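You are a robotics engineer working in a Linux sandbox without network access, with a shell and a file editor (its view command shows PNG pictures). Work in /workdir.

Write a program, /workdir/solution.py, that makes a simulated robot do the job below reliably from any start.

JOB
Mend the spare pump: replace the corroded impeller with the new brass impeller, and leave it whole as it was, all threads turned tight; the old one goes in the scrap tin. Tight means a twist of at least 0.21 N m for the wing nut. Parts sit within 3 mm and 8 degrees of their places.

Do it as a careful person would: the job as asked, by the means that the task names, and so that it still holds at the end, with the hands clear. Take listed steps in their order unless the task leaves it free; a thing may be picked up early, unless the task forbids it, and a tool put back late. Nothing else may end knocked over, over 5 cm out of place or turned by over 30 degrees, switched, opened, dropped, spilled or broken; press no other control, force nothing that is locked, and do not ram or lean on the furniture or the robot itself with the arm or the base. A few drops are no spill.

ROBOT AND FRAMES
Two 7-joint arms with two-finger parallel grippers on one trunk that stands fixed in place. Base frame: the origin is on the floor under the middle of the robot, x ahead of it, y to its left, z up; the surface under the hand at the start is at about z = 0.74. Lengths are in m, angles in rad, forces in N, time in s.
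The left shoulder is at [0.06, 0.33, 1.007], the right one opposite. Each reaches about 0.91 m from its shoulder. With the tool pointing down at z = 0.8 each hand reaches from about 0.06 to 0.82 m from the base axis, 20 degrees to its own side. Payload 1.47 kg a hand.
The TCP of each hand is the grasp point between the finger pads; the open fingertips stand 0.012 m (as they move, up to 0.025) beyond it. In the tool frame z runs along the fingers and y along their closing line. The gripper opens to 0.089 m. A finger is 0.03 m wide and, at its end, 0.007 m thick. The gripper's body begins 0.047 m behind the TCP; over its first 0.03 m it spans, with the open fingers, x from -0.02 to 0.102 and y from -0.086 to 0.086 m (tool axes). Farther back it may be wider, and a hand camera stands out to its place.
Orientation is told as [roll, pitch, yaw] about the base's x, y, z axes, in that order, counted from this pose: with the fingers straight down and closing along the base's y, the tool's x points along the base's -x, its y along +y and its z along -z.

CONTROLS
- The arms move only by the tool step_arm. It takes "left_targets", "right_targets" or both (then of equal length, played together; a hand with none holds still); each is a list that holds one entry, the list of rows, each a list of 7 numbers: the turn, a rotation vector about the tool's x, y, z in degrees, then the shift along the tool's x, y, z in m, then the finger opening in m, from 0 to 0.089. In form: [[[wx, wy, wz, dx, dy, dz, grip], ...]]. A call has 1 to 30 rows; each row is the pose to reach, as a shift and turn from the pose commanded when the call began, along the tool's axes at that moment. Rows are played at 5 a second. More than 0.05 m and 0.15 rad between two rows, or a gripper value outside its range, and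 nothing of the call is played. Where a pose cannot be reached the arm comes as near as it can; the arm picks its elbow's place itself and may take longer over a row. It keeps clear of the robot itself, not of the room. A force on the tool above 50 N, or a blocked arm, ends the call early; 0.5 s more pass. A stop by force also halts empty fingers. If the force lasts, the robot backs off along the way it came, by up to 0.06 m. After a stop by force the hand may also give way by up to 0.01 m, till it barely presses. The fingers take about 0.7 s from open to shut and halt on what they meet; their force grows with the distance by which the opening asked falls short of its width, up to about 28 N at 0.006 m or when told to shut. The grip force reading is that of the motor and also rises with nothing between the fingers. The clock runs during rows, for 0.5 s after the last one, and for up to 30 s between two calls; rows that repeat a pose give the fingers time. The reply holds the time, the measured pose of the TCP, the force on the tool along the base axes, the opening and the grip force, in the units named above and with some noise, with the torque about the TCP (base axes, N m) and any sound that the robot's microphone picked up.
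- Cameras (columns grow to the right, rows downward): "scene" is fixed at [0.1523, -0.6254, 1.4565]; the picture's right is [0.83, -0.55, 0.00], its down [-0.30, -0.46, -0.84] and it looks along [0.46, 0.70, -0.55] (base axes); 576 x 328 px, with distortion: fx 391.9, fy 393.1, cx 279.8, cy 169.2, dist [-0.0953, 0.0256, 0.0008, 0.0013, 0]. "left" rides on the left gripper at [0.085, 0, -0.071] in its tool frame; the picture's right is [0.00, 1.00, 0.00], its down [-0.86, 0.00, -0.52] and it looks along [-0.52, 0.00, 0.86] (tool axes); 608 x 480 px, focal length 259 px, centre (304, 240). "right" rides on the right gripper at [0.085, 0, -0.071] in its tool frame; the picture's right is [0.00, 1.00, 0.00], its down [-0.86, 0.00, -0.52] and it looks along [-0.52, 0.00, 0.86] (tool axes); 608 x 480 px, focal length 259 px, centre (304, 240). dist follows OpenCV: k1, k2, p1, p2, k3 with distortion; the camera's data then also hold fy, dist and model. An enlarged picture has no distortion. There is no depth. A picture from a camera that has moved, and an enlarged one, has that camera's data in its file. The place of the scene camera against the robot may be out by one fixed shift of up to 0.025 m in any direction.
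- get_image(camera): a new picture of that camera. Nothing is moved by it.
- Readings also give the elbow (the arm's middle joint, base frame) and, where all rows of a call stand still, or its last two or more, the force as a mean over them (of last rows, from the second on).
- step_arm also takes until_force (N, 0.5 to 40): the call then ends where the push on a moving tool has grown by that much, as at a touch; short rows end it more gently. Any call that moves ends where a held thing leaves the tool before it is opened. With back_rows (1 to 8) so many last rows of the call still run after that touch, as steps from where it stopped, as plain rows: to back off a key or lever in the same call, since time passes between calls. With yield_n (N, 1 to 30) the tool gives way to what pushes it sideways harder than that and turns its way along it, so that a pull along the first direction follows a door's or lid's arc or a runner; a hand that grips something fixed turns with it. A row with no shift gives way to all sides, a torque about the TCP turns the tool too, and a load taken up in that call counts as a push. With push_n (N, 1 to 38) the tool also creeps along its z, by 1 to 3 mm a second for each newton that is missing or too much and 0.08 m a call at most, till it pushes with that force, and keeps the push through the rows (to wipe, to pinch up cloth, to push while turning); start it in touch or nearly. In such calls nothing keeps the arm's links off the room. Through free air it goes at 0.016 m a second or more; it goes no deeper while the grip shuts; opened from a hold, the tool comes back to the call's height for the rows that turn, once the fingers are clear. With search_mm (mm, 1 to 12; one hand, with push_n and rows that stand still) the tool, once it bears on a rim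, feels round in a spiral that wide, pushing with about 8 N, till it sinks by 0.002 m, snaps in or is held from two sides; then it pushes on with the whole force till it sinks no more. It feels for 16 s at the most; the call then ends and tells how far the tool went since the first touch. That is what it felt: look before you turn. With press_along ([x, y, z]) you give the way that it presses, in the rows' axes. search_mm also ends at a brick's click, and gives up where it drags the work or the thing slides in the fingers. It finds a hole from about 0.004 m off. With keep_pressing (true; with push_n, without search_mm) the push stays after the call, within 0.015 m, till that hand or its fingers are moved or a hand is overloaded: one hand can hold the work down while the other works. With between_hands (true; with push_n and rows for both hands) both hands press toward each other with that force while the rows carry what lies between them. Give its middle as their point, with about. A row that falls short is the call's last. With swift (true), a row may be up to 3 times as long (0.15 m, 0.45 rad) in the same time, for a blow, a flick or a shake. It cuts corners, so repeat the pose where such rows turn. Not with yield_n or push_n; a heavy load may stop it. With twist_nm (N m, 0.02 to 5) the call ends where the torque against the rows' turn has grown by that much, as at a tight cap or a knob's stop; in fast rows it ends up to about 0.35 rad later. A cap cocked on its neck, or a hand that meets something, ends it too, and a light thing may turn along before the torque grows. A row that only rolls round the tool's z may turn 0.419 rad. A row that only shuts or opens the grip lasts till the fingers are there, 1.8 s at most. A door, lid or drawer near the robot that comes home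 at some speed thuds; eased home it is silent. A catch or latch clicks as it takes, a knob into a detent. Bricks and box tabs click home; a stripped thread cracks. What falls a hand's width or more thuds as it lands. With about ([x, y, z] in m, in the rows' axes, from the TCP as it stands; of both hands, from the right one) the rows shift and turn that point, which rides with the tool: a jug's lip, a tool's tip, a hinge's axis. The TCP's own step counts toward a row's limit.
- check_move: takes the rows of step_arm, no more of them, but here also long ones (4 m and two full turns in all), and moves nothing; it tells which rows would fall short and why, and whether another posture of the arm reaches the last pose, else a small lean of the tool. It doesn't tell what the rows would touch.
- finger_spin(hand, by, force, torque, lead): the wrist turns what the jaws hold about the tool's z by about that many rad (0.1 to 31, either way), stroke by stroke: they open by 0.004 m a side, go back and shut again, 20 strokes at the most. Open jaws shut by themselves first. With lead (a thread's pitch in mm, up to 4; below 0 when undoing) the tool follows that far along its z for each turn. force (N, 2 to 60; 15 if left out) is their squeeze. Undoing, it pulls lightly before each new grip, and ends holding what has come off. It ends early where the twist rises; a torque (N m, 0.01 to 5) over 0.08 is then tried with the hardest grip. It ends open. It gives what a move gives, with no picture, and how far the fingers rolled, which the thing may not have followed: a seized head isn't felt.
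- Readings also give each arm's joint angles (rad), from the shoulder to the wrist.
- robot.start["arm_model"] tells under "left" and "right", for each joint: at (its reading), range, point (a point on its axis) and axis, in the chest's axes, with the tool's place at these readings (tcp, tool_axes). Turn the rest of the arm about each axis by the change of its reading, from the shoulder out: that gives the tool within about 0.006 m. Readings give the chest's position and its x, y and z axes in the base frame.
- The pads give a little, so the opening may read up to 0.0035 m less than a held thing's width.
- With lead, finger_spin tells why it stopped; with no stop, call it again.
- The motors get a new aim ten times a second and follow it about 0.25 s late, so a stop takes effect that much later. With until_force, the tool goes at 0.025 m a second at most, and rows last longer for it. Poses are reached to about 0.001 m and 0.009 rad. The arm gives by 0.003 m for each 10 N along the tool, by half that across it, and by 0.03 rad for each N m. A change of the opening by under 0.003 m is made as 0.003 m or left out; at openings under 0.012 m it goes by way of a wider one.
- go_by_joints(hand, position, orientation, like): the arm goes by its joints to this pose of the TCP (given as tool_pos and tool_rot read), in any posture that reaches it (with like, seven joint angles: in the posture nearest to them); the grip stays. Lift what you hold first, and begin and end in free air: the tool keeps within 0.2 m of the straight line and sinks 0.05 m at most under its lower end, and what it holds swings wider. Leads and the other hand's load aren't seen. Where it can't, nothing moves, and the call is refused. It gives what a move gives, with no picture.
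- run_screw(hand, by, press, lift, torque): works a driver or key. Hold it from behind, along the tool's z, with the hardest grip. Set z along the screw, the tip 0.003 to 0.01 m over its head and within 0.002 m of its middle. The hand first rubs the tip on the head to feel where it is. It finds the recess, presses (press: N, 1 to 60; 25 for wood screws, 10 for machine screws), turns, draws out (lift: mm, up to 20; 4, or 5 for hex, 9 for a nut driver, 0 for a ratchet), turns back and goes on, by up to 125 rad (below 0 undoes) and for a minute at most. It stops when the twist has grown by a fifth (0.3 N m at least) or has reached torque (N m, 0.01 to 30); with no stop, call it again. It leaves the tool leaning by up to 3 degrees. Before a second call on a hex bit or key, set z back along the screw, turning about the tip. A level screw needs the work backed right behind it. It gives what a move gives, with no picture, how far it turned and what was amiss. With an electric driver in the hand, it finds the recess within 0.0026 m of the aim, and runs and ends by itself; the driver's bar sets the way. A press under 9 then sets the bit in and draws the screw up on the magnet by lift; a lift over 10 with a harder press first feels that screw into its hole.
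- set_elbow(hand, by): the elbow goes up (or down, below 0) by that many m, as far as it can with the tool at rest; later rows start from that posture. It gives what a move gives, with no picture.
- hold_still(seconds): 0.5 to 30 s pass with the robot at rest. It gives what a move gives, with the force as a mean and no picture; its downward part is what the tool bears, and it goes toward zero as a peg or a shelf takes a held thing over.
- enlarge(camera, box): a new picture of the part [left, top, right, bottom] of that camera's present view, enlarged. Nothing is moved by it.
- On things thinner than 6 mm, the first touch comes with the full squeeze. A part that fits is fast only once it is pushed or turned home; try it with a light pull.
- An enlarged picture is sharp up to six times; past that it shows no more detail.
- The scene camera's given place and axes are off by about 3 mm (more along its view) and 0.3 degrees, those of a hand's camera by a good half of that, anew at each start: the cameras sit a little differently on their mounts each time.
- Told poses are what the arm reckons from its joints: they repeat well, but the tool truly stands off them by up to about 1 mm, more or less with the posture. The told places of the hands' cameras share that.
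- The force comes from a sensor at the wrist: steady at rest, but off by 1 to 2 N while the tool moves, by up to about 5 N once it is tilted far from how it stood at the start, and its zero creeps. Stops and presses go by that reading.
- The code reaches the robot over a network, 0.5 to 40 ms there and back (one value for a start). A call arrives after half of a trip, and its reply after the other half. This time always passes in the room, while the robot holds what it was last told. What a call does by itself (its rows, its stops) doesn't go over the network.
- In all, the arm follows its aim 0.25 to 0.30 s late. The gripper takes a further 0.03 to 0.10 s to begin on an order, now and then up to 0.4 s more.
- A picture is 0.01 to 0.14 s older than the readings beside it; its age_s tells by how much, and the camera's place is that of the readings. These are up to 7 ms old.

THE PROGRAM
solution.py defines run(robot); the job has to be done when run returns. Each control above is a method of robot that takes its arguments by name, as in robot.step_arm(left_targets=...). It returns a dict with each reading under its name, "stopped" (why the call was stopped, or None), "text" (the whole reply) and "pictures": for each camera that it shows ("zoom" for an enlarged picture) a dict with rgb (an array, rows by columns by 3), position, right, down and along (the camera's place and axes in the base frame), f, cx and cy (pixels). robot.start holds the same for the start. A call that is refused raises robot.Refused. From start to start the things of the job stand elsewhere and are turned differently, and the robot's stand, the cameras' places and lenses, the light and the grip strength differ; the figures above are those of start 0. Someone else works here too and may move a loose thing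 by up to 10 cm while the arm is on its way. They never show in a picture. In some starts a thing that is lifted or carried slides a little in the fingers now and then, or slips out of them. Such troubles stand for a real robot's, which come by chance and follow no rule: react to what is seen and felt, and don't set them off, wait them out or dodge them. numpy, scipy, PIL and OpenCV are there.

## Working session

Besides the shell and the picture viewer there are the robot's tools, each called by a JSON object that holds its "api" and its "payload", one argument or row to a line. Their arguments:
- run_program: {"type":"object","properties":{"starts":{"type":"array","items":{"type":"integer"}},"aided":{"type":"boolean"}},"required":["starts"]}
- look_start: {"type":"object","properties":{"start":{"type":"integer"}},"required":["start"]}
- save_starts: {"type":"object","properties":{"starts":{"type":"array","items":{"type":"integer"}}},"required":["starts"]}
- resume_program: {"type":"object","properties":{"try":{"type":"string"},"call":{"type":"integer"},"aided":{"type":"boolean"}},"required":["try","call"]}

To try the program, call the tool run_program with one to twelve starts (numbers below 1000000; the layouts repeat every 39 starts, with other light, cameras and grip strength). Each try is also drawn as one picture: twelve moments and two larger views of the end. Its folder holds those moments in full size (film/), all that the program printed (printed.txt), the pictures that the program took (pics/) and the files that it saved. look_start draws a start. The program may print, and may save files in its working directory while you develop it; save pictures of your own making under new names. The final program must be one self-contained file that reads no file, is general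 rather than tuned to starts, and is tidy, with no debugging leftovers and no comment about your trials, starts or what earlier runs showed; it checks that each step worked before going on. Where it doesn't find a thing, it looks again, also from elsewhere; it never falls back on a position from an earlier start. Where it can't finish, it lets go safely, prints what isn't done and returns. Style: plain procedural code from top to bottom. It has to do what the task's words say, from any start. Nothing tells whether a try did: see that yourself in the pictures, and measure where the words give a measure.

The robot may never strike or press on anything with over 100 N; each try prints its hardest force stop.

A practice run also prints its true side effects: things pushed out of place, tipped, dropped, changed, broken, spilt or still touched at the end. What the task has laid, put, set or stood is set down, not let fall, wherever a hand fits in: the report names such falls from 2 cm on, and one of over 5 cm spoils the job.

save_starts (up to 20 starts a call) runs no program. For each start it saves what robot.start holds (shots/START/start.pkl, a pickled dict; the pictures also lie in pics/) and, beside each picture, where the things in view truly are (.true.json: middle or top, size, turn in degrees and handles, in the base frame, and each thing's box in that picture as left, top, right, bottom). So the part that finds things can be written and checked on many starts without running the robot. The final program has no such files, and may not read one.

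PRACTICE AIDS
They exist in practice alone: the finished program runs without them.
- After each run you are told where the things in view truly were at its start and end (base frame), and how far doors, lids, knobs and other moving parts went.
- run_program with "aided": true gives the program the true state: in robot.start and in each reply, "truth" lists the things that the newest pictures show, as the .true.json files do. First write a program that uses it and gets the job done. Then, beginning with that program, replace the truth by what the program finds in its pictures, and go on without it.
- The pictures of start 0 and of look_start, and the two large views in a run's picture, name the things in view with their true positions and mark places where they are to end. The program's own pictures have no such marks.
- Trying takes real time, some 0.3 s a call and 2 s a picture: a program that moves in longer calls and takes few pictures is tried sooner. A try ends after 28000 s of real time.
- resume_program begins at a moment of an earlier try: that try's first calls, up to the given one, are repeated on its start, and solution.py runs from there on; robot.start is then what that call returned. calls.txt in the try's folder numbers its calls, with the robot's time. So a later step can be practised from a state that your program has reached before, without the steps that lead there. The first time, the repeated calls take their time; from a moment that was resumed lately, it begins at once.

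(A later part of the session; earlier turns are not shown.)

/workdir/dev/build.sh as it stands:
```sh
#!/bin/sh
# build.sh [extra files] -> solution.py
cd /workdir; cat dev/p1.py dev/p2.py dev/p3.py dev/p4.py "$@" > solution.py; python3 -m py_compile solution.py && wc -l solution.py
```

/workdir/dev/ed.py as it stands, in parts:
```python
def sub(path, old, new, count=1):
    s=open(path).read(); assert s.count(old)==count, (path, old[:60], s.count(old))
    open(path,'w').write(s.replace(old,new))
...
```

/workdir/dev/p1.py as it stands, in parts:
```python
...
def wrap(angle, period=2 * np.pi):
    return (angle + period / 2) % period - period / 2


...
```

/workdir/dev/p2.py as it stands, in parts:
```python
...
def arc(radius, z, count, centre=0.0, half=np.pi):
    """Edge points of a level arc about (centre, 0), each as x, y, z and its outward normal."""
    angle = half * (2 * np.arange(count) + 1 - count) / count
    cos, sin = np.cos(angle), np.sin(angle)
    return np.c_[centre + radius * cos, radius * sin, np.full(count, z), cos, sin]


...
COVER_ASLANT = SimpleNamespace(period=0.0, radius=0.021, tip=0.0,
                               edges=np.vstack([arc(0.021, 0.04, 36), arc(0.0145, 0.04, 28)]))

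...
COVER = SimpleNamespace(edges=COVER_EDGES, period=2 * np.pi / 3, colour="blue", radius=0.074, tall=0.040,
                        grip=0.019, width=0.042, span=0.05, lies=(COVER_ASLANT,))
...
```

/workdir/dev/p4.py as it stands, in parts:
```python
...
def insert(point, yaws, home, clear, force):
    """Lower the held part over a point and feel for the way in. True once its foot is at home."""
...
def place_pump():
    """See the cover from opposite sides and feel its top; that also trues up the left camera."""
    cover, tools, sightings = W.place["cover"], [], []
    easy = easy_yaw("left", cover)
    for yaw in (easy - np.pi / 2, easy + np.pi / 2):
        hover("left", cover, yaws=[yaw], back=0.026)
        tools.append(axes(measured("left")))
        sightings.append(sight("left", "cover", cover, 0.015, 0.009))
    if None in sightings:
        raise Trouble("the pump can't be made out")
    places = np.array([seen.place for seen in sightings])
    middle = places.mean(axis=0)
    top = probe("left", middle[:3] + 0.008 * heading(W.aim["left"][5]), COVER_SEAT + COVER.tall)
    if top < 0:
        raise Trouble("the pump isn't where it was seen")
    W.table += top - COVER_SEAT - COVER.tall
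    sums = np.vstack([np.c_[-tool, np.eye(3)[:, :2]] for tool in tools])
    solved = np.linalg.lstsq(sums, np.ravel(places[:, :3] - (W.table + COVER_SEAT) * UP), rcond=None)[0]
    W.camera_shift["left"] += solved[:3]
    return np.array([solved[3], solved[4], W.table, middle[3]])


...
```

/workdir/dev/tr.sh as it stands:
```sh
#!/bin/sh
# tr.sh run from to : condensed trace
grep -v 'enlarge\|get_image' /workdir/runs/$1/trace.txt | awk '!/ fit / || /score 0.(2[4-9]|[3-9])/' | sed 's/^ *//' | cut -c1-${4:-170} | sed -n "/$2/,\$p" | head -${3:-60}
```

```bash
cd /workdir && sh dev/tr.sh 025_start31 '> screw_on third' 120 200 | grep -v 'n[0-9]  p .* w 0.0[0-9]* q .*  *$xx'
```

```text
> screw_on third wing nut
> start_thread third wing nut 4.6793
> fetch third wing nut
> find left third wing nut
#477 t948 l n1  p 0.7100 0.0471 0.9489 l -0.045 -0.080 y 3.418 F 0.3 -0.4 -0.3 Mz 0.02 w 0.0000 q -2.4 2.2 0.47 
#478 t951 l n10  p 0.3348 0.2959 0.9485 l -0.006 0.002 y 3.424 F 0.2 -0.5 -0.4 Mz 0.01 w 0.0000 q -0.7 0.7 -0.11 
fit NUT [0.4106 0.3180 0.7401 4.3636] score 0.42 TRUE [0.412, 0.318, 0.75] foot 0.740 yaw 70 tilt 0
< find [0.4106 0.3180 0.7401 4.3636]
> carrier third wing nut [0.4106 0.3180 0.7401 4.3636]
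< carrier (left,(0.0000,0.0000))
> take left third wing nut (0.0000,0.0000)
> grasp left third wing nut [0.4106 0.3180 0.7531 0.0000 -0.0000 4.3636]
#480 t954 l n7  p 0.4099 0.3177 0.9503 l -0.007 0.001 y 4.365 F 0.2 -0.4 -0.3 Mz 0.01 w 0.0180 q -1.1 0.9 0.70 
#481 t956 l n6  p 0.4089 0.3167 0.7695 l -0.006 0.004 y 4.363 F 0.3 -0.3 -0.3 Mz 0.01 w 0.0180 q -1.4 1.5 0.63 
#482 t957 l n3  p 0.4107 0.3177 0.7683 l -0.001 -0.004 y 4.363 F 0.0 -0.3 -0.5 Mz 0.02 w 0.0180 q -1.4 1.6 0.63 
fit NUT [0.4114 0.3189 0.7401 4.3714] score 0.45 TRUE [0.412, 0.318, 0.75] foot 0.740 yaw 70 tilt 0
#484 t959 l n6 {'until_force': 4.0} p 0.4112 0.3181 0.7527 l -0.003 -0.003 y 4.363 F 0.2 -0.4 -0.3 Mz 0.01 w 0.0180 q -1.5 1.7 0.61 
#485 t960 l n1  p 0.4111 0.3181 0.7527 l -0.003 -0.003 y 4.363 F 0.0 -0.4 -0.1 Mz 0.01 w 0.0040 q -1.5 1.7 0.61 
> lift left third wing nut (0.0000,0.0000) 25.0000
#486 t962 l n6 {'until_force': 25.0} p 0.4108 0.3181 0.7673 l -0.003 -0.003 y 4.363 F 0.1 -0.5 -0.5 Mz 0.01 w 0.0040 q -1.4 1.6 0.63 
< lift True
> fetch third wing nut
> insert [0.7107 0.1542 0.8741 3.1459] (4.6793) 0.1400 0.1460 6.0000
#487 t964 l n6  p 0.4097 0.3180 0.9501 l 0.002 0.002 y 4.365 F 0.0 -0.5 -0.4 Mz 0.01 w 0.0040 q -1.1 0.9 0.71 
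#488 t966 l n10  p 0.7111 0.1545 0.9499 l 0.002 0.007 y 4.684 F 0.0 -0.3 -0.3 Mz 0.00 w 0.0040 q -2.5 2.1 1.54 
#489 t969 l n7  p 0.5434 0.1988 1.1002 l -0.002 -0.001 y 4.683 F 0.4 -0.4 -0.4 Mz 0.01 w 0.0040 q -1.7 1.6 1.44 
> unfold left [0.5428 0.1995 1.1001 0.0000 -0.0000 4.6793] (0.0000,0.3000,0.0000,1.4000,0.0000,1.7000)
#490 REFUSED go_by_joints it found no way there; nothing moved
! unfold Refused it found no way there; nothing moved
#491 t970 l n2  p 0.4948 0.2118 1.1007 l -0.002 -0.002 y 4.684 F 0.5 -0.4 -0.5 Mz 0.00 w 0.0040 q -1.4 1.2 1.41 
> unfold left [0.4946 0.2125 1.1001 0.0000 -0.0000 4.6793] (0.0000,0.3000,0.0000,1.4000,0.0000,1.7000)
#492 go_by_joints {'hand': 'left', 'position': [0.49455500604460223, 0.21254451943391037, 1.1250999999999998], 'like': [0.0, 0.3, 0.0, 1.4, 0.0, 1.7, 1.412], 'orientation': [0.0, 0.0, -1.6038670952226
#493 t976 l n8  p 0.7113 0.1540 0.9516 l -0.002 -0.003 y 4.676 F 0.1 -0.3 0.2 Mz 0.01 w 0.0040 q 0.2 0.2 1.86 
#494 t977 l n4  p 0.7104 0.1542 0.9071 l -0.002 0.000 y 4.677 F 0.3 -0.2 -0.2 Mz 0.01 w 0.0040 q 0.2 0.2 1.86 
HELD third wing nut [0.7104 0.1542 0.9071 -0.0020 0.0001 4.6772] turn 0.000 TRUE [0.711, 0.155, 0.901] foot 0.891 yaw 88 tilt 1
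#496 t979 l n11 {'until_force': 4.0} p 0.7107 0.1535 0.8966 l -0.002 0.000 y 4.676 F 0.5 -0.7 -0.1 Mz -0.01 w 0.0040 q 0.2 0.2 1.86 STOP 8: touch
#497 t984 l n2 {'push_n': 6.0, 'search_mm': 5} p 0.7107 0.1535 0.8965 l -0.003 -0.010 y 4.681 F 0.5 -0.7 0.4 Mz -0.01 w 0.0040 q 0.2 0.2 1.87 STOP 2: it sank and bears again, or is held from two sides
#498 t986 l n7 {'until_force': 15.0} p 0.7104 0.1529 0.9219 l -0.003 -0.010 y 4.681 F 0.3 -0.3 -0.7 Mz 0.00 w 0.0040 q 0.2 0.2 1.86 
< insert False
> park left
> set_down left [0.4120 0.3180 0.7401]
#499 t988 l n1  p 0.7110 0.1539 0.9483 l -0.003 -0.010 y 4.681 F 0.1 -0.3 -0.4 Mz 0.00 w 0.0040 q 0.2 0.2 1.86 
#500 t991 l n10  p 0.4125 0.3183 0.9492 l -0.002 -0.003 y 4.681 F 0.3 -0.5 -0.6 Mz 0.02 w 0.0040 q -0.1 0.1 1.54 
#501 t993 l n6  p 0.4129 0.3180 0.7820 l -0.002 -0.003 y 4.681 F 0.3 -0.4 -0.2 Mz 0.01 w 0.0040 q -0.1 0.1 1.56 
HELD third wing nut [0.4129 0.3180 0.7820 -0.0021 -0.0029 4.6812] turn 0.000 TRUE [0.413, 0.319, 0.776] foot 0.766 yaw 88 tilt 0
#503 t997 l n25 {'until_force': 4.0} p 0.4135 0.3181 0.7558 l -0.002 -0.002 y 4.681 F 0.4 -0.5 -0.3 Mz 0.01 w 0.0040 q -0.1 0.1 1.57 STOP 15: touch
#504 t998 l n1  p 0.4136 0.3181 0.7557 l -0.002 -0.003 y 4.681 F 0.4 -0.5 -0.2 Mz 0.02 w 0.0180 q -0.1 0.1 1.57 
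#505 t998 l n1  p 0.4129 0.3181 0.7764 l -0.002 -0.003 y 4.681 F 0.4 -0.4 -0.3 Mz 0.01 w 0.0180 q -0.1 0.1 1.56 
! start_thread Trouble the third wing nut does not take the thread
! screw_on Trouble the third wing nut does not take the thread
> screw_on third wing nut
> start_thread third wing nut 4.4624
> fetch third wing nut
> find left third wing nut
#506 t1000 l n4  p 0.4126 0.3185 0.9497 l -0.002 -0.005 y 4.681 F 0.4 -0.4 -0.2 Mz 0.00 w 0.0180 q -0.1 0.1 1.53 
#507 t1001 l n2  p 0.4101 0.2391 0.9502 l 0.002 -0.005 y 4.681 F 0.3 -0.4 -0.2 Mz 0.01 w 0.0000 q -0.0 0.2 1.71 
fit NUT [0.4134 0.3178 0.7401 4.6890] score 0.45 TRUE [0.414, 0.319, 0.75] foot 0.740 yaw 88 tilt 0
< find [0.4134 0.3178 0.7401 4.6890]
> carrier third wing nut [0.4134 0.3178 0.7401 4.6890]
< carrier (left,(0.0000,0.0000))
> take left third wing nut (0.0000,0.0000)
> grasp left third wing nut [0.4134 0.3178 0.7531 0.0000 -0.0000 4.6890]
#509 t1002 l n2  p 0.4142 0.3182 0.9499 l -0.006 -0.003 y 4.687 F 0.1 -0.5 -0.3 Mz 0.01 w 0.0180 q -0.1 0.1 1.53 
#510 t1004 l n6  p 0.4148 0.3182 0.7695 l -0.004 -0.005 y 4.687 F 0.3 -0.5 -0.1 Mz 0.01 w 0.0180 q -0.1 0.1 1.57 
#511 t1005 l n3  p 0.4138 0.3177 0.7694 l 0.006 -0.000 y 4.688 F 0.2 -0.4 -0.1 Mz 0.01 w 0.0180 q -0.1 0.1 1.58 
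! grasp Trouble the third wing nut is no longer where it was seen
! take Trouble the third wing nut is no longer where it was seen
! fetch Trouble the third wing nut is no longer where it was seen
! start_thread Trouble the third wing nut is no longer where it was seen
! screw_on Trouble the third wing nut is no longer where it was seen
> screw_on third wing nut
> start_thread third wing nut 4.4444
> fetch third wing nut
> find left third wing nut
#513 t1007 l n4  p 0.4135 0.3170 0.9498 l 0.005 -0.004 y 4.688 F 0.4 -0.5 -0.2 Mz 0.01 w 0.0180 q -0.1 0.1 1.54 
#514 t1008 l n2  p 0.4117 0.2374 0.9498 l 0.004 0.005 y 4.688 F 0.4 -0.5 -0.2 Mz 0.01 w 0.0000 q -0.0 0.3 1.72 
> search third wing nut
#516 t1010 l n3  p 0.4136 0.3119 1.0396 l -0.002 0.004 y 4.689 F 0.4 -0.5 -0.5 Mz 0.02 w 0.0000 q -0.1 0.1 1.55 
fit NUT [0.3713 0.2605 0.7401 4.8375] score 0.45 TRUE [0.372, 0.262, 0.75] foot 0.740 yaw 97 tilt 0
#526 t1035 l n4  p 0.3693 0.1800 0.9493 l 0.004 0.005 y 4.688 F 0.4 -0.4 0.0 Mz 0.01 w 0.0000 q 0.1 0.3 1.86 
fit NUT [0.3712 0.2612 0.7401 4.8375] score 0.46 TRUE [0.372, 0.262, 0.75] foot 0.740 yaw 97 tilt 0
< search NUT[0.3712 0.2612 0.7401 4.8375]0.46
< find [0.3712 0.2612 0.7401 4.8375]
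> carrier third wing nut [0.3712 0.2612 0.7401 4.8375]
< carrier (left,(0.0000,0.0000))
> take left third wing nut (0.0000,0.0000)
> grasp left third wing nut [0.3712 0.2612 0.7531 0.0000 0.0000 4.8375]
#528 t1037 l n2  p 0.3717 0.2609 0.9499 l -0.000 0.002 y 4.834 F 0.3 0.2 -0.3 Mz 0.01 w 0.0180 q -0.0 0.2 1.80 
#529 t1039 l n6  p 0.3708 0.2604 0.7689 l 0.003 0.002 y 4.834 F 0.3 -0.5 -0.2 Mz 0.01 w 0.0180 q -0.1 0.3 1.85 
fit NUT [0.3712 0.2624 0.7401 4.8296] score 0.45 TRUE [0.372, 0.262, 0.75] foot 0.740 yaw 97 tilt 0
#531 t1041 l n6 {'until_force': 4.0} p 0.3709 0.2605 0.7522 l 0.003 0.002 y 4.834 F 0.2 -0.5 -0.1 Mz 0.01 w 0.0180 q -0.1 0.3 1.88 
#532 t1042 l n1  p 0.3709 0.2605 0.7524 l 0.003 0.002 y 4.834 F 0.2 -0.6 0.3 Mz 0.01 w 0.0040 q -0.1 0.3 1.88 
> lift left third wing nut (0.0000,0.0000) 25.0000
#533 t1044 l n6 {'until_force': 25.0} p 0.3700 0.2612 0.7669 l 0.003 0.002 y 4.834 F 0.3 -0.5 -0.3 Mz 0.02 w 0.0040 q -0.1 0.3 1.85 
< lift True
> fetch third wing nut
> insert [0.7107 0.1542 0.8741 3.1459] (4.4444) 0.1400 0.1460 6.0000
#534 t1046 l n6  p 0.3703 0.2607 0.9489 l 0.003 0.002 y 4.834 F 0.5 -0.5 -0.6 Mz 0.00 w 0.0040 q -0.0 0.2 1.80 
#535 t1049 l n11  p 0.7109 0.1536 0.9480 l 0.004 0.004 y 4.445 F 0.5 -0.4 -0.2 Mz 0.00 w 0.0040 q 0.1 0.3 1.64 
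#536 t1050 l n4  p 0.7099 0.1537 0.9048 l 0.004 0.004 y 4.443 F 0.2 -0.3 -0.1 Mz 0.01 w 0.0040 q 0.1 0.3 1.66 
#537 t1051 l n3  p 0.7107 0.1539 0.9069 l -0.003 -0.001 y 4.443 F 0.3 -0.3 -0.4 Mz 0.01 w 0.0040 q 0.1 0.3 1.65 
HELD third wing nut [0.7107 0.1539 0.9069 -0.0034 -0.0011 4.4432] turn 0.000 TRUE [0.712, 0.155, 0.901] foot 0.891 yaw 75 tilt 1
#539 t1053 l n11 {'until_force': 4.0} p 0.7108 0.1538 0.9015 l -0.003 -0.001 y 4.443 F 0.3 -0.5 0.2 Mz 0.01 w 0.0040 q 0.1 0.3 1.65 STOP 5: touch
#540 t1057 l n2 {'push_n': 6.0, 'search_mm': 5} p 0.7102 0.1521 0.8956 l -0.007 -0.007 y 4.440 F 0.4 -0.7 0.7 Mz -0.01 w 0.0040 q 0.1 0.3 1.65 STOP 2: it sank and bears again, or is held from two side
#541 t1059 l n7 {'until_force': 15.0} p 0.7108 0.1522 0.9219 l -0.007 -0.007 y 4.440 F 0.4 -0.3 -0.5 Mz 0.01 w 0.0040 q 0.1 0.3 1.65 
< insert False
> park left
> set_down left [0.4120 0.3180 0.7401]
#542 t1061 l n1  p 0.7105 0.1523 0.9495 l -0.007 -0.007 y 4.440 F 0.2 -0.3 -0.3 Mz 0.01 w 0.0040 q 0.1 0.3 1.64 
#543 t1064 l n10  p 0.4125 0.3180 0.9507 l 0.002 -0.001 y 4.440 F 0.2 -0.4 -0.3 Mz 0.01 w 0.0040 q -0.1 0.2 1.27 
#544 t1066 l n6  p 0.4125 0.3176 0.7839 l 0.002 -0.001 y 4.440 F 0.0 -0.4 -0.2 Mz 0.01 w 0.0040 q -0.2 0.2 1.31 
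HELD third wing nut [0.4125 0.3176 0.7839 0.0019 -0.0005 4.4402] turn 0.000 TRUE [0.413, 0.319, 0.778] foot 0.768 yaw 74 tilt 0
#546 t1070 l n25 {'until_force': 4.0} p 0.4130 0.3175 0.7550 l 0.002 -0.001 y 4.440 F 0.1 -0.5 -0.3 Mz 0.01 w 0.0040 q -0.2 0.2 1.34 STOP 17: touch
#547 t1071 l n1  p 0.4130 0.3175 0.7550 l 0.002 -0.001 y 4.440 F 0.1 -0.5 -0.1 Mz 0.01 w 0.0180 q -0.2 0.2 1.34 
#548 t1072 l n1  p 0.4123 0.3176 0.7764 l 0.001 -0.002 y 4.440 F 0.1 -0.4 -0.3 Mz 0.01 w 0.0180 q -0.2 0.2 1.32 
! start_thread Trouble the third wing nut does not take the thread
! screw_on Trouble the third wing nut does not take the thread
> screw_on third wing nut
> start_thread third wing nut 4.4639
> fetch third wing nut
```

```bash
cd /workdir && cat dev/ed.py && python3 - <<'E'
import sys; sys.path.insert(0,'dev')
from ed import *
sub(p4, """    places = np.array([seen.place for seen in sightings])
    middle = places.mean(axis=0)
""", """    places = np.array([seen.place for seen in sightings])
    places[1, 3] = places[0, 3] + wrap(places[1, 3] - places[0, 3], COVER.period)
    middle = places.mean(axis=0)
""")
sub(p2, "np.vstack([arc(0.021, 0.04, 36), arc(0.0145, 0.04, 28)])", "np.vstack([arc(0.021, 0.04, 28), arc(0.0145, 0.04, 20)])")
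E
cat > dev/x5.py <<'E'


# ======== dev: drops only in the reassembly
SEED, CHANCE, LIMIT = 5, 0.0, 2300
_insist5 = insist
def insist(step, *a):
    global CHANCE
    CHANCE = {'fit_impeller': 0.1, 'fit_cap': 0.12, 'fit_cover': 0.15, 'screw_on': 0.13}.get(step.__name__, 0.0)
    return _insist5(step, *a)
E
sh dev/build.sh dev/trace.py dev/x3.py dev/x5.py
```

```text
def sub(path, old, new, count=1):
    s=open(path).read(); assert s.count(old)==count, (path, old[:60], s.count(old))
    open(path,'w').write(s.replace(old,new))
def cut(path, a, b, new):
    s=open(path).read(); i=s.index(a); j=s.index(b,i) if b else len(s)
    open(path,'w').write(s[:i]+new+s[j:])
p1,p2,p3,p4=['/workdir/dev/p%d.py'%k for k in (1,2,3,4)]
1318 solution.py
```

{"api": "run_program", "payload": {
  "starts": [16,17,21,22,24,25,26,27,28,29,30,33],
  "aided": true
}}

```text
start 16: the program ran to its end; ended at 1030 s after 515 calls; force stops 0; side effects: none; picture: runs/026_start16/film.png
truly, at the start (base frame, m): brass impeller middle [0.498, 0.083, 0.754], turned -137.0 degrees; pump cover middle [0.668, 0.1, 0.886], turned -90.0 degrees; wing nut middle [0.618, 0.1, 0.884], turned -90.0 degrees; wing nut middle [0.711, 0.046, 0.884], turned -90.0 degrees; wing nut middle [0.711, 0.154, 0.884], turned -90.0 degrees; scrap tin top [0.689, -0.253, 0.744], turned -69.0 degrees
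truly, at the end (base frame, m): pump cover middle [0.669, 0.1, 0.886], turned -90.0 degrees; wing nut middle [0.618, 0.1, 0.884], turned 52.0 degrees; wing nut middle [0.711, 0.046, 0.884], turned 42.0 degrees; wing nut middle [0.711, 0.154, 0.884], turned 46.0 degrees; corroded impeller middle [0.69, -0.25, 0.758], turned -90.0 degrees; scrap tin top [0.689, -0.253, 0.744], turned -69.0 degrees
the corroded impeller slipped out of the fingers; trying again
the first wing nut is no longer where it was seen; trying again
The pump is mended.

start 17: the program ran to its end; ended at 1288 s after 674 calls; force stops 0; side effects: none; picture: runs/026_start17/film.png
truly, at the start (base frame, m): brass impeller middle [0.632, 0.003, 0.754], turned 140.0 degrees; pump cover middle [0.618, 0.15, 0.886], turned -90.0 degrees; shaft cap middle [0.63, 0.15, 0.888], turned -90.0 degrees; wing nut middle [0.568, 0.15, 0.884], turned -90.0 degrees; wing nut middle [0.661, 0.096, 0.884], turned -90.0 degrees; wing nut middle [0.661, 0.204, 0.884], turned -90.0 degrees; scrap tin top [0.606, -0.215, 0.744], turned -59.0 degrees
truly, at the end (base frame, m): pump cover middle [0.635, 0.14, 0.886], turned 30.0 degrees; shaft cap middle [0.63, 0.15, 0.888], turned -143.0 degrees; wing nut middle [0.568, 0.15, 0.884], turned -139.0 degrees; wing nut middle [0.661, 0.096, 0.884], turned 31.0 degrees; wing nut middle [0.661, 0.204, 0.884], turned 43.0 degrees; corroded impeller middle [0.609, -0.219, 0.758], turned -90.0 degrees; scrap tin top [0.606, -0.215, 0.744], turned -59.0 degrees; scrap tin middle [0.606, -0.215, 0.757], turned -59.0 degrees
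the second wing nut slipped out of the fingers; trying again
DROP shaft cap: the shaft cap slipped out of the fingers; trying again
DROP cover: the cover slipped out of the fingers; trying again
the cover slipped out of the fingers; trying again
the second wing nut is no longer where it was seen; trying again
DROP third win: the third wing nut slipped out of the fingers; trying again
The pump is mended.

start 21: the program ran to its end; ended at 997 s after 506 calls; force stops 0; side effects: none; picture: runs/026_start21/film.png
truly, at the start (base frame, m): brass impeller middle [0.489, 0.065, 0.754], turned -17.0 degrees; pump cover middle [0.618, 0.2, 0.886], turned -90.0 degrees; shaft cap middle [0.63, 0.2, 0.888], turned -90.0 degrees; wing nut middle [0.568, 0.2, 0.884], turned -90.0 degrees; wing nut middle [0.661, 0.146, 0.884], turned -90.0 degrees; wing nut middle [0.661, 0.254, 0.884], turned -90.0 degrees; scrap tin top [0.69, -0.12, 0.744], turned -114.0 degrees
truly, at the end (base frame, m): pump cover middle [0.618, 0.199, 0.886], turned -90.0 degrees; shaft cap middle [0.63, 0.2, 0.888], turned -119.0 degrees; wing nut middle [0.568, 0.2, 0.884], turned 50.0 degrees; wing nut middle [0.661, 0.146, 0.884], turned 47.0 degrees; wing nut middle [0.661, 0.254, 0.884], turned -137.0 degrees; corroded impeller middle [0.69, -0.12, 0.758], turned -89.0 degrees; scrap tin top [0.69, -0.12, 0.744], turned -114.0 degrees
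the third wing nut slipped out of the fingers; trying again
The pump is mended.

start 22: the program ran to its end; ended at 1196 s after 635 calls; force stops 0; side effects: none; picture: runs/026_start22/film.png
truly, at the start (base frame, m): brass impeller middle [0.528, -0.001, 0.754], turned -79.0 degrees; pump cover middle [0.668, 0.15, 0.886], turned -90.0 degrees; wing nut middle [0.618, 0.15, 0.884], turned -90.0 degrees; wing nut middle [0.711, 0.096, 0.884], turned -90.0 degrees; wing nut middle [0.711, 0.204, 0.884], turned -90.0 degrees; scrap tin top [0.621, -0.222, 0.744], turned -61.0 degrees; scrap tin middle [0.621, -0.222, 0.757], turned -61.0 degrees
truly, at the end (base frame, m): pump cover middle [0.669, 0.151, 0.886], turned -90.0 degrees; shaft cap middle [0.68, 0.15, 0.888], turned -135.0 degrees; wing nut middle [0.618, 0.15, 0.884], turned 31.0 degrees; wing nut middle [0.711, 0.096, 0.884], turned 34.0 degrees; wing nut middle [0.711, 0.204, 0.884], turned 38.0 degrees; corroded impeller middle [0.625, -0.226, 0.758], turned -91.0 degrees; scrap tin top [0.621, -0.222, 0.744], turned -61.0 degrees
DROP brass imp: the brass impeller slipped out of the fingers; trying again
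the brass impeller is no longer where it was seen; trying again
DROP first win: the first wing nut slipped out of the fingers; trying again
the first wing nut slipped out of the fingers; trying again
The pump is mended.

start 24: the program ran to its end; ended at 1188 s after 612 calls; force stops 0; side effects: none; picture: runs/026_start24/film.png
truly, at the start (base frame, m): brass impeller middle [0.447, -0.095, 0.754], turned 12.0 degrees; pump cover middle [0.618, 0.15, 0.886], turned -90.0 degrees; shaft cap middle [0.63, 0.15, 0.888], turned -90.0 degrees; wing nut middle [0.568, 0.15, 0.884], turned -90.0 degrees; wing nut middle [0.661, 0.096, 0.884], turned -90.0 degrees; wing nut middle [0.661, 0.204, 0.884], turned -90.0 degrees; scrap tin top [0.592, -0.107, 0.744], turned -63.0 degrees
truly, at the end (base frame, m): pump cover middle [0.618, 0.15, 0.886], turned -89.0 degrees; wing nut middle [0.568, 0.15, 0.884], turned 40.0 degrees; wing nut middle [0.661, 0.096, 0.884], turned 34.0 degrees; wing nut middle [0.661, 0.204, 0.884], turned 53.0 degrees; corroded impeller middle [0.595, -0.111, 0.758], turned -106.0 degrees; scrap tin top [0.592, -0.107, 0.744], turned -63.0 degrees
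DROP cover: the cover slipped out of the fingers; trying again
DROP first win: the first wing nut slipped out of the fingers; trying again
DROP second wi: the second wing nut slipped out of the fingers; trying again
The pump is mended.

start 25: the program ran to its end; ended at 911 s after 462 calls; force stops 0; side effects: none; picture: runs/026_start25/film.png
truly, at the start (base frame, m): brass impeller middle [0.43, 0.128, 0.754], turned -119.0 degrees; pump cover middle [0.618, 0.2, 0.886], turned -90.0 degrees; shaft cap middle [0.63, 0.2, 0.888], turned -90.0 degrees; wing nut middle [0.568, 0.2, 0.884], turned -90.0 degrees; wing nut middle [0.661, 0.146, 0.884], turned -90.0 degrees; wing nut middle [0.661, 0.254, 0.884], turned -90.0 degrees; scrap tin top [0.484, -0.036, 0.744], turned 161.0 degrees; scrap tin middle [0.484, -0.036, 0.757], turned 161.0 degrees
truly, at the end (base frame, m): pump cover middle [0.618, 0.199, 0.886], turned -90.0 degrees; shaft cap middle [0.63, 0.2, 0.888], turned -124.0 degrees; wing nut middle [0.568, 0.2, 0.884], turned 48.0 degrees; wing nut middle [0.661, 0.146, 0.884], turned 34.0 degrees; wing nut middle [0.661, 0.254, 0.884], turned 57.0 degrees; corroded impeller middle [0.484, -0.035, 0.758], turned -90.0 degrees; scrap tin top [0.484, -0.036, 0.744], turned 161.0 degrees
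DROP third win: the third wing nut slipped out of the fingers; trying again
The pump is mended.

start 26: the program ran to its end; ended at 1150 s after 626 calls; force stops 0; side effects: none; picture: runs/026_start26/film.png
truly, at the start (base frame, m): brass impeller middle [0.711, -0.046, 0.754], turned 32.0 degrees; pump cover middle [0.618, 0.1, 0.886], turned -90.0 degrees; shaft cap middle [0.63, 0.1, 0.888], turned -90.0 degrees; wing nut middle [0.568, 0.1, 0.884], turned -90.0 degrees; wing nut middle [0.661, 0.046, 0.884], turned -90.0 degrees; wing nut middle [0.661, 0.154, 0.884], turned -90.0 degrees; scrap tin top [0.627, -0.209, 0.744], turned 174.0 degrees
truly, at the end (base frame, m): pump cover middle [0.619, 0.1, 0.886], turned -90.0 degrees; wing nut middle [0.568, 0.1, 0.884], turned 20.0 degrees; wing nut middle [0.661, 0.046, 0.884], turned 32.0 degrees; wing nut middle [0.335, -0.003, 0.75], turned 66.0 degrees; corroded impeller middle [0.628, -0.207, 0.758], turned -87.0 degrees; scrap tin top [0.627, -0.209, 0.744], turned 174.0 degrees
the corroded impeller is no longer where it was seen; trying again
DROP brass imp: the brass impeller slipped out of the fingers; trying again
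DROP first win: the first wing nut slipped out of the fingers; trying again
DROP third win: the third wing nut slipped out of the fingers; trying again
the left arm did not get to its pose; trying again
the left arm did not get to its pose; trying again
the left arm did not get to its pose; trying again
the left arm did not get to its pose; trying again
the left arm did not get to its pose; trying again
the left arm did not get to its pose; trying again
the left arm did not get to its pose; trying again
the left arm did not get to its pose; trying again
the left arm did not get to its pose; giving up
Not done, as the left arm did not get to its pose: tighten the third wing nut

start 27: the program ran to its end; ended at 851 s after 454 calls; force stops 0; side effects: none; picture: runs/026_start27/film.png
truly, at the start (base frame, m): brass impeller middle [0.463, 0.058, 0.754], turned 123.0 degrees; pump cover middle [0.618, 0.25, 0.886], turned -90.0 degrees; shaft cap middle [0.63, 0.25, 0.888], turned -90.0 degrees; wing nut middle [0.568, 0.25, 0.884], turned -90.0 degrees; wing nut middle [0.661, 0.196, 0.884], turned -90.0 degrees; wing nut middle [0.661, 0.304, 0.884], turned -90.0 degrees; scrap tin top [0.665, 0.011, 0.744], turned -65.0 degrees; scrap tin middle [0.665, 0.011, 0.757], turned -65.0 degrees
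truly, at the end (base frame, m): brass impeller middle [0.631, 0.25, 0.866], turned 89.0 degrees; pump cover middle [0.51, 0.439, 0.76], turned -137.0 degrees; shaft cap middle [0.63, 0.25, 0.888], turned -128.0 degrees; wing nut middle [0.474, 0.518, 0.75], turned 39.0 degrees; wing nut middle [0.404, 0.501, 0.75], turned 68.0 degrees; corroded impeller middle [0.666, 0.011, 0.758], turned -105.0 degrees; scrap tin top [0.665, 0.011, 0.744], turned -65.0 degrees
the brass impeller has slid in the fingers; trying again
DROP cover: the cover slipped out of the fingers; trying again
Not done, as the cover does not stand up again: fit the cover; tighten the first wing nut; tighten the second wing nut; tighten the third wing nut

start 28: the program ran to its end; ended at 982 s after 507 calls; force stops 0; side effects: none; picture: runs/026_start28/film.png
truly, at the start (base frame, m): brass impeller middle [0.482, 0.089, 0.754], turned -59.0 degrees; pump cover middle [0.618, 0.15, 0.886], turned -90.0 degrees; shaft cap middle [0.63, 0.15, 0.888], turned -90.0 degrees; wing nut middle [0.568, 0.15, 0.884], turned -90.0 degrees; wing nut middle [0.661, 0.096, 0.884], turned -90.0 degrees; wing nut middle [0.661, 0.204, 0.884], turned -90.0 degrees; scrap tin top [0.631, -0.096, 0.744], turned -155.0 degrees
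truly, at the end (base frame, m): pump cover middle [0.619, 0.15, 0.886], turned -90.0 degrees; wing nut middle [0.568, 0.15, 0.884], turned 34.0 degrees; wing nut middle [0.661, 0.096, 0.884], turned 29.0 degrees; wing nut middle [0.661, 0.204, 0.884], turned 36.0 degrees; corroded impeller middle [0.631, -0.092, 0.758], turned -135.0 degrees
DROP cover: the cover slipped out of the fingers; trying again
the cover slipped out of the fingers; trying again
The pump is mended.

start 29: the program ran to its end; ended at 1314 s after 744 calls; force stops 0; side effects: pump nut1 is still touched; picture: runs/026_start29/film.png
truly, at the start (base frame, m): brass impeller middle [0.641, -0.085, 0.754], turned 76.0 degrees; pump cover middle [0.618, 0.1, 0.886], turned -90.0 degrees; shaft cap middle [0.63, 0.1, 0.888], turned -90.0 degrees; wing nut middle [0.568, 0.1, 0.884], turned -90.0 degrees; wing nut middle [0.661, 0.046, 0.884], turned -90.0 degrees; wing nut middle [0.661, 0.154, 0.884], turned -90.0 degrees; scrap tin top [0.424, 0.063, 0.744], turned -132.0 degrees; scrap tin middle [0.424, 0.063, 0.757], turned -132.0 degrees
truly, at the end (base frame, m): pump cover middle [0.618, 0.1, 0.886], turned -89.0 degrees; wing nut middle [0.568, 0.1, 0.884], turned 32.0 degrees; wing nut middle [0.364, -0.384, 1.055], turned -42.0 degrees; wing nut middle [0.36, 0.323, 0.75], turned 64.0 degrees; corroded impeller middle [0.426, 0.06, 0.758], turned -90.0 degrees
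truly, parts that move: laundry window slat turns from 0 (shut) to 72 (open) degrees: 0 at the start, 0 to 0 on the way, 0 at the end
DROP brass imp: the brass impeller slipped out of the fingers; trying again
DROP second wi: the second wing nut slipped out of the fingers; trying again
Not done, as the second wing nut is nowhere to be seen: tighten the second wing nut; tighten the third wing nut

start 30: the program ran to its end; ended at 553 s after 308 calls; force stops 0; side effects: none; picture: runs/026_start30/film.png
truly, at the start (base frame, m): brass impeller middle [0.442, 0.051, 0.754], turned 109.0 degrees; pump cover middle [0.618, 0.2, 0.886], turned -90.0 degrees; shaft cap middle [0.63, 0.2, 0.888], turned -90.0 degrees; wing nut middle [0.568, 0.2, 0.884], turned -90.0 degrees; wing nut middle [0.661, 0.146, 0.884], turned -90.0 degrees; wing nut middle [0.661, 0.254, 0.884], turned -90.0 degrees; scrap tin top [0.595, -0.076, 0.744], turned 175.0 degrees
truly, at the end (base frame, m): brass impeller middle [0.623, -0.159, 0.758], turned -15.0 degrees; pump cover middle [0.447, 0.339, 0.76], turned -90.0 degrees; shaft cap middle [0.513, 0.447, 0.748], turned -90.0 degrees; wing nut middle [0.444, 0.464, 0.75], turned 65.0 degrees; wing nut middle [0.382, 0.438, 0.75], turned 63.0 degrees; wing nut middle [0.336, 0.356, 0.75], turned 74.0 degrees; corroded impeller middle [0.595, -0.074, 0.758], turned -89.0 degrees
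truly, parts that move: laundry window slat turns from 0 (shut) to 72 (open) degrees: 0 at the start, 0 to 0 on the way, 0 at the end
DROP brass imp: the brass impeller slipped out of the fingers; trying again
Not done, as the brass impeller is nowhere to be seen: fit the brass impeller; fit the shaft cap; fit the cover; tighten the first wing nut; tighten the second wing nut; tighten the third wing nut

start 33: the program ran to its end; ended at 910 s after 462 calls; force stops 0; side effects: none; picture: runs/026_start33/film.png
truly, at the start (base frame, m): brass impeller middle [0.448, -0.003, 0.754], turned -148.0 degrees; pump cover middle [0.668, 0.15, 0.886], turned -90.0 degrees; shaft cap middle [0.68, 0.15, 0.888], turned -90.0 degrees; wing nut middle [0.618, 0.15, 0.884], turned -90.0 degrees; wing nut middle [0.711, 0.096, 0.884], turned -90.0 degrees; wing nut middle [0.711, 0.204, 0.884], turned -90.0 degrees; scrap tin top [0.645, -0.034, 0.744], turned -78.0 degrees
truly, at the end (base frame, m): pump cover middle [0.669, 0.149, 0.886], turned -90.0 degrees; shaft cap middle [0.68, 0.15, 0.888], turned -90.0 degrees; wing nut middle [0.618, 0.15, 0.884], turned 48.0 degrees; wing nut middle [0.711, 0.096, 0.884], turned 41.0 degrees; wing nut middle [0.711, 0.204, 0.884], turned 39.0 degrees; corroded impeller middle [0.646, -0.036, 0.758], turned -120.0 degrees; scrap tin top [0.646, -0.034, 0.744], turned -78.0 degrees
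DROP third win: the third wing nut slipped out of the fingers; trying again
The pump is mended.
```

```bash
cd /workdir; n=$(grep -n 'DROP third' runs/026_start26/trace.txt | cut -d: -f1); tail -n +$n runs/026_start26/trace.txt | grep -v 'enlarge\|get_image' | awk '!/ fit / || /score 0.(2[4-9]|[3-9])/' | sed 's/^ *//' | cut -c1-200 | head -70
```

```text
DROP third wing nut [0.0309 0.0535 0.2040 0.0000 0.0000 4.4440]
#504 t948 l n1  p 0.6625 0.1547 0.9426 l 0.004 0.001 y 4.451 F -0.1 -0.4 0.7 Mz 0.01 w 0.0000 q 0.3 0.0 1.59 
! insert Trouble the third wing nut slipped out of the fingers
! start_thread Trouble the third wing nut slipped out of the fingers
! screw_on Trouble the third wing nut slipped out of the fingers
> recover third wing nut
> search third wing nut
#505 t949 l n4  p 0.6628 0.1510 1.0389 l 0.004 -0.001 y 4.451 F 0.2 -0.6 0.4 Mz 0.01 w 0.0000 q 0.3 0.0 1.60 
fit NUT_ON_WINGS [0.6925 0.1566 0.7394 2.4799] score 0.29 TRUE [0.694, 0.156, 0.753] foot 0.740 yaw -126 tilt 113
#518 t977 l n3  p 0.6734 0.0817 0.9497 l 0.004 -0.001 y 4.451 F -0.3 -0.3 0.8 Mz 0.02 w 0.0000 q 0.4 0.0 1.70 
fit NUT_ON_SIDE [0.6946 0.1556 0.7394 2.4252] score 0.28 TRUE [0.694, 0.156, 0.753] foot 0.740 yaw -126 tilt 113
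fit NUT_ON_WINGS [0.6933 0.1564 0.7394 2.5033] score 0.29 TRUE [0.694, 0.156, 0.753] foot 0.740 yaw -126 tilt 113
< search NUT_ON_WINGS[0.6933 0.1564 0.7394 2.5033]0.29
> choose_berth third wing nut [0.4500 0.0000] 0.0600
#520 t980 l n6  p 0.4544 0.0048 1.0388 l 0.001 0.002 y 4.447 F -0.2 -0.3 0.7 Mz 0.02 w 0.0000 q 0.6 0.1 2.00 
> rescue third wing nut .
> rescue_plan third wing nut .
< rescue_plan (left,[0.6933 0.1564 0.7467 -0.3118 0.1800 4.1888],(-0.3600,0.0000))
#522 t983 l n8  p 0.7327 0.2235 0.9483 l -0.333 0.055 y 4.196 F -0.4 -0.4 0.2 Mz 0.02 w 0.0483 q 0.0 0.0 1.08 
#523 t984 l n3  p 0.7327 0.2236 0.9483 l -0.333 0.055 y 4.196 F -0.3 -0.7 -0.1 Mz 0.02 w 0.0483 q 0.0 0.0 1.08 
#524 t986 l n3  p 0.7315 0.2226 0.9491 l -0.334 0.050 y 4.185 F 0.0 -0.6 0.0 Mz 0.01 w 0.0483 q 0.0 0.0 1.06 
#525 t994 l n26 {'until_force': 4.0} p 0.6991 0.1657 0.7749 l -0.311 0.173 y 4.186 F 0.3 -0.6 0.7 Mz -0.01 w 0.0483 q 0.1 0.0 1.05 
#526 t998 l n16 {'until_force': 4.0} p 0.6937 0.1572 0.7491 l -0.308 0.182 y 4.188 F 0.1 -0.7 0.8 Mz 0.00 w 0.0483 q 0.1 0.0 1.05 STOP 16: touch
#527 t999 l n1  p 0.6949 0.1586 0.7519 l -0.308 0.182 y 4.190 F 0.0 -0.5 0.1 Mz 0.00 w 0.0483 q 0.1 0.0 1.05 
#528 t1000 l n1  p 0.6891 0.1619 0.7521 l -0.306 0.206 y 4.200 F -12.0 4.8 5.4 Mz 0.17 w 0.0175 q 0.1 0.0 1.06 
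#529 t1003 l n9 {'until_force': 15.0} p 0.6943 0.1585 0.7766 l -0.308 0.179 y 4.185 F -0.4 -0.7 -0.4 Mz 0.01 w 0.0175 q 0.1 0.0 1.06 
#530 t1005 l n6  p 0.7314 0.2228 0.9495 l -0.329 0.049 y 4.189 F -0.1 -0.8 0.6 Mz 0.01 w 0.0175 q 0.0 0.0 1.07 
> park left
> set_down left [0.4380 0.0400 0.7394]
#531 t1007 l n10  p 0.4372 0.0415 0.9486 l -0.345 0.095 y 4.445 F -0.3 -0.6 -0.1 Mz 0.01 w 0.0175 q 0.4 0.1 1.58 
#532 t1010 l n6  p 0.4384 0.0411 0.7879 l -0.345 0.095 y 4.443 F -0.1 -0.7 0.1 Mz 0.00 w 0.0175 q 0.4 0.2 1.37 
HELD third wing nut [0.4384 0.0411 0.7879 -0.3451 0.0952 4.4432] turn -1.685 TRUE [0.441, 0.037, 0.793] foot 0.777 yaw -101 tilt 133
#534 t1015 l n25 {'until_force': 4.0} p 0.4380 0.0411 0.7467 l -0.344 0.093 y 4.444 F 0.0 -0.8 0.5 Mz 0.01 w 0.0175 q 0.4 0.2 1.30 STOP 23: touch
#535 t1016 l n1  p 0.4381 0.0411 0.7467 l -0.343 0.095 y 4.443 F 0.0 -0.8 0.5 Mz 0.01 w 0.0313 q 0.4 0.2 1.30 
#536 t1017 l n1  p 0.4382 0.0413 0.7672 l -0.344 0.093 y 4.444 F -0.2 -0.7 0.2 Mz 0.01 w 0.0313 q 0.4 0.2 1.33 
> search third wing nut
#537 t1018 l n4  p 0.4378 0.0414 0.9491 l -0.344 0.093 y 4.444 F -0.3 -0.6 -0.2 Mz 0.01 w 0.0313 q 0.4 0.1 1.58 
#538 t1020 l n3  p 0.4354 0.0364 1.0379 l -0.002 0.001 y 4.445 F -0.2 -0.6 0.4 Mz 0.01 w 0.0000 q 0.4 0.2 1.96 
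fit NUT_ON_SIDE [0.4317 0.0336 0.7394 2.9292] score 0.31 TRUE [0.433, 0.033, 0.747] foot 0.735 yaw -102 tilt 90
#548 t1034 l n3  p 0.4106 -0.0423 0.9486 l 0.000 -0.000 y 4.445 F 0.1 -0.6 1.0 Mz 0.01 w 0.0000 q 0.5 0.3 2.15 
fit NUT_ON_SIDE [0.4317 0.0327 0.7394 2.9370] score 0.41 TRUE [0.433, 0.033, 0.747] foot 0.735 yaw -102 tilt 90
< search NUT_ON_SIDE[0.4317 0.0327 0.7394 2.9370]0.41
> choose_berth third wing nut [0.4500 0.0000] 0.0600
#550 t1035 l n3  p 0.4503 0.0060 1.0387 l -0.002 0.001 y 4.445 F 0.2 -0.5 0.6 Mz 0.02 w 0.0000 q 0.4 0.3 2.02 
> rescue third wing nut .
> rescue_plan third wing nut .
< rescue_plan (left,[0.4395 0.0311 0.7414 -0.0000 -0.0000 2.9370],(1.0500,-0.0080))
#552 t1039 l n11  p 0.4392 0.0325 0.9483 l 0.002 0.002 y 2.934 F -0.1 -0.6 0.9 Mz 0.01 w 0.0481 q 0.4 0.3 0.47 
#553 t1040 l n3  p 0.4393 0.0324 0.9485 l 0.002 0.002 y 2.936 F 0.1 -0.7 1.0 Mz 0.01 w 0.0481 q 0.4 0.3 0.47 
#554 t1041 l n3  p 0.4391 0.0311 0.9498 l 0.002 0.002 y 2.936 F 0.0 -0.6 0.7 Mz 0.02 w 0.0481 q 0.4 0.3 0.47 
#555 t1049 l n25 {'until_force': 4.0} p 0.4398 0.0306 0.7707 l 0.002 0.002 y 2.936 F 0.1 -0.5 0.8 Mz 0.02 w 0.0481 q 0.4 0.3 0.56 
#556 t1052 l n16 {'until_force': 4.0} p 0.4399 0.0306 0.7413 l 0.002 0.002 y 2.936 F -0.3 -0.8 0.7 Mz 0.02 w 0.0481 q 0.4 0.2 0.58 
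#557 t1054 l n1  p 0.4397 0.0306 0.7410 l 0.002 -0.007 y 2.936 F 0.0 -0.8 0.6 Mz 0.03 w 0.0308 q 0.4 0.2 0.59 
#558 t1056 l n9 {'until_force': 15.0} p 0.4400 0.0308 0.7662 l 0.002 -0.007 y 2.936 F -0.2 -0.8 0.2 Mz 0.02 w 0.0308 q 0.4 0.3 0.57 
#559 t1058 l n6  p 0.4390 0.0307 0.9501 l -0.002 -0.004 y 2.936 F -0.2 -0.4 0.0 Mz 0.02 w 0.0308 q 0.4 0.3 0.47 
> park left
> set_down left [0.3340 -0.0020 0.7394]
#560 t1061 l n9  p 0.3415 -0.0050 0.9499 l -0.398 -0.974 y 2.756 F -0.6 -0.4 0.9 Mz 0.09 w 0.0308 q 0.0 1.1 1.20 
#561 t1063 l n6  p 0.3422 -0.0057 0.7956 l -0.392 -0.979 y 2.761 F -0.4 -0.4 1.3 Mz 0.08 w 0.0308 q -0.5 1.8 1.81 
HELD third wing nut [0.3422 -0.0057 0.7956 -0.3915 -0.9786 2.7610] turn 0.000 TRUE [0.333, -0.002, 0.791] foot 0.777 yaw -99 tilt 29
#563 t1069 l n25 {'until_force': 4.0} p 0.3421 -0.0054 0.7564 l -0.393 -0.978 y 2.759 F -0.5 -1.0 1.7 Mz 0.13 w 0.0308 q -0.9 2.4 0.94 STOP 22: touch
#564 t1070 l n1  p 0.3421 -0.0054 0.7564 l -0.393 -0.978 y 2.759 F -0.6 -0.7 1.3 Mz 0.13 w 0.0451 q -0.9 2.4 0.94 
#565 t1071 l n1  p 0.3420 -0.0052 0.7777 l -0.394 -0.978 y 2.760 F -0.7 -0.4 1.5 Mz 0.09 w 0.0451 q -0.8 2.3 0.89 
> search third wing nut
#566 t1073 l n4  p 0.3414 -0.0051 0.9487 l -0.393 -0.976 y 2.759 F -0.5 -0.6 1.1 Mz 0.10 w 0.0451 q -0.3 1.8 -0.52 
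#567 t1075 l n8  p 0.3291 -0.0007 1.0393 l 0.001 -0.004 y 2.757 F 0.0 -0.5 0.4 Mz 0.01 w 0.0000 q 0.1 1.4 -2.07 
fit NUT [0.3261 0.0024 0.7394 1.4408] score 0.42 TRUE [0.327, 0.001, 0.75] foot 0.740 yaw -97 tilt 0
#570 t1077 l n3  p 0.2524 0.0320 0.9484 l 0.001 -0.006 y 2.759 F -0.1 -0.5 0.8 Mz 0.02 w 0.0000 q -0.2 1.6 -1.89 
fit NUT [0.3263 0.0022 0.7394 1.4486] score 0.47 TRUE [0.327, 0.001, 0.75] foot 0.740 yaw -97 tilt 0
< search NUT[0.3263 0.0022 0.7394 1.4486]0.47
```

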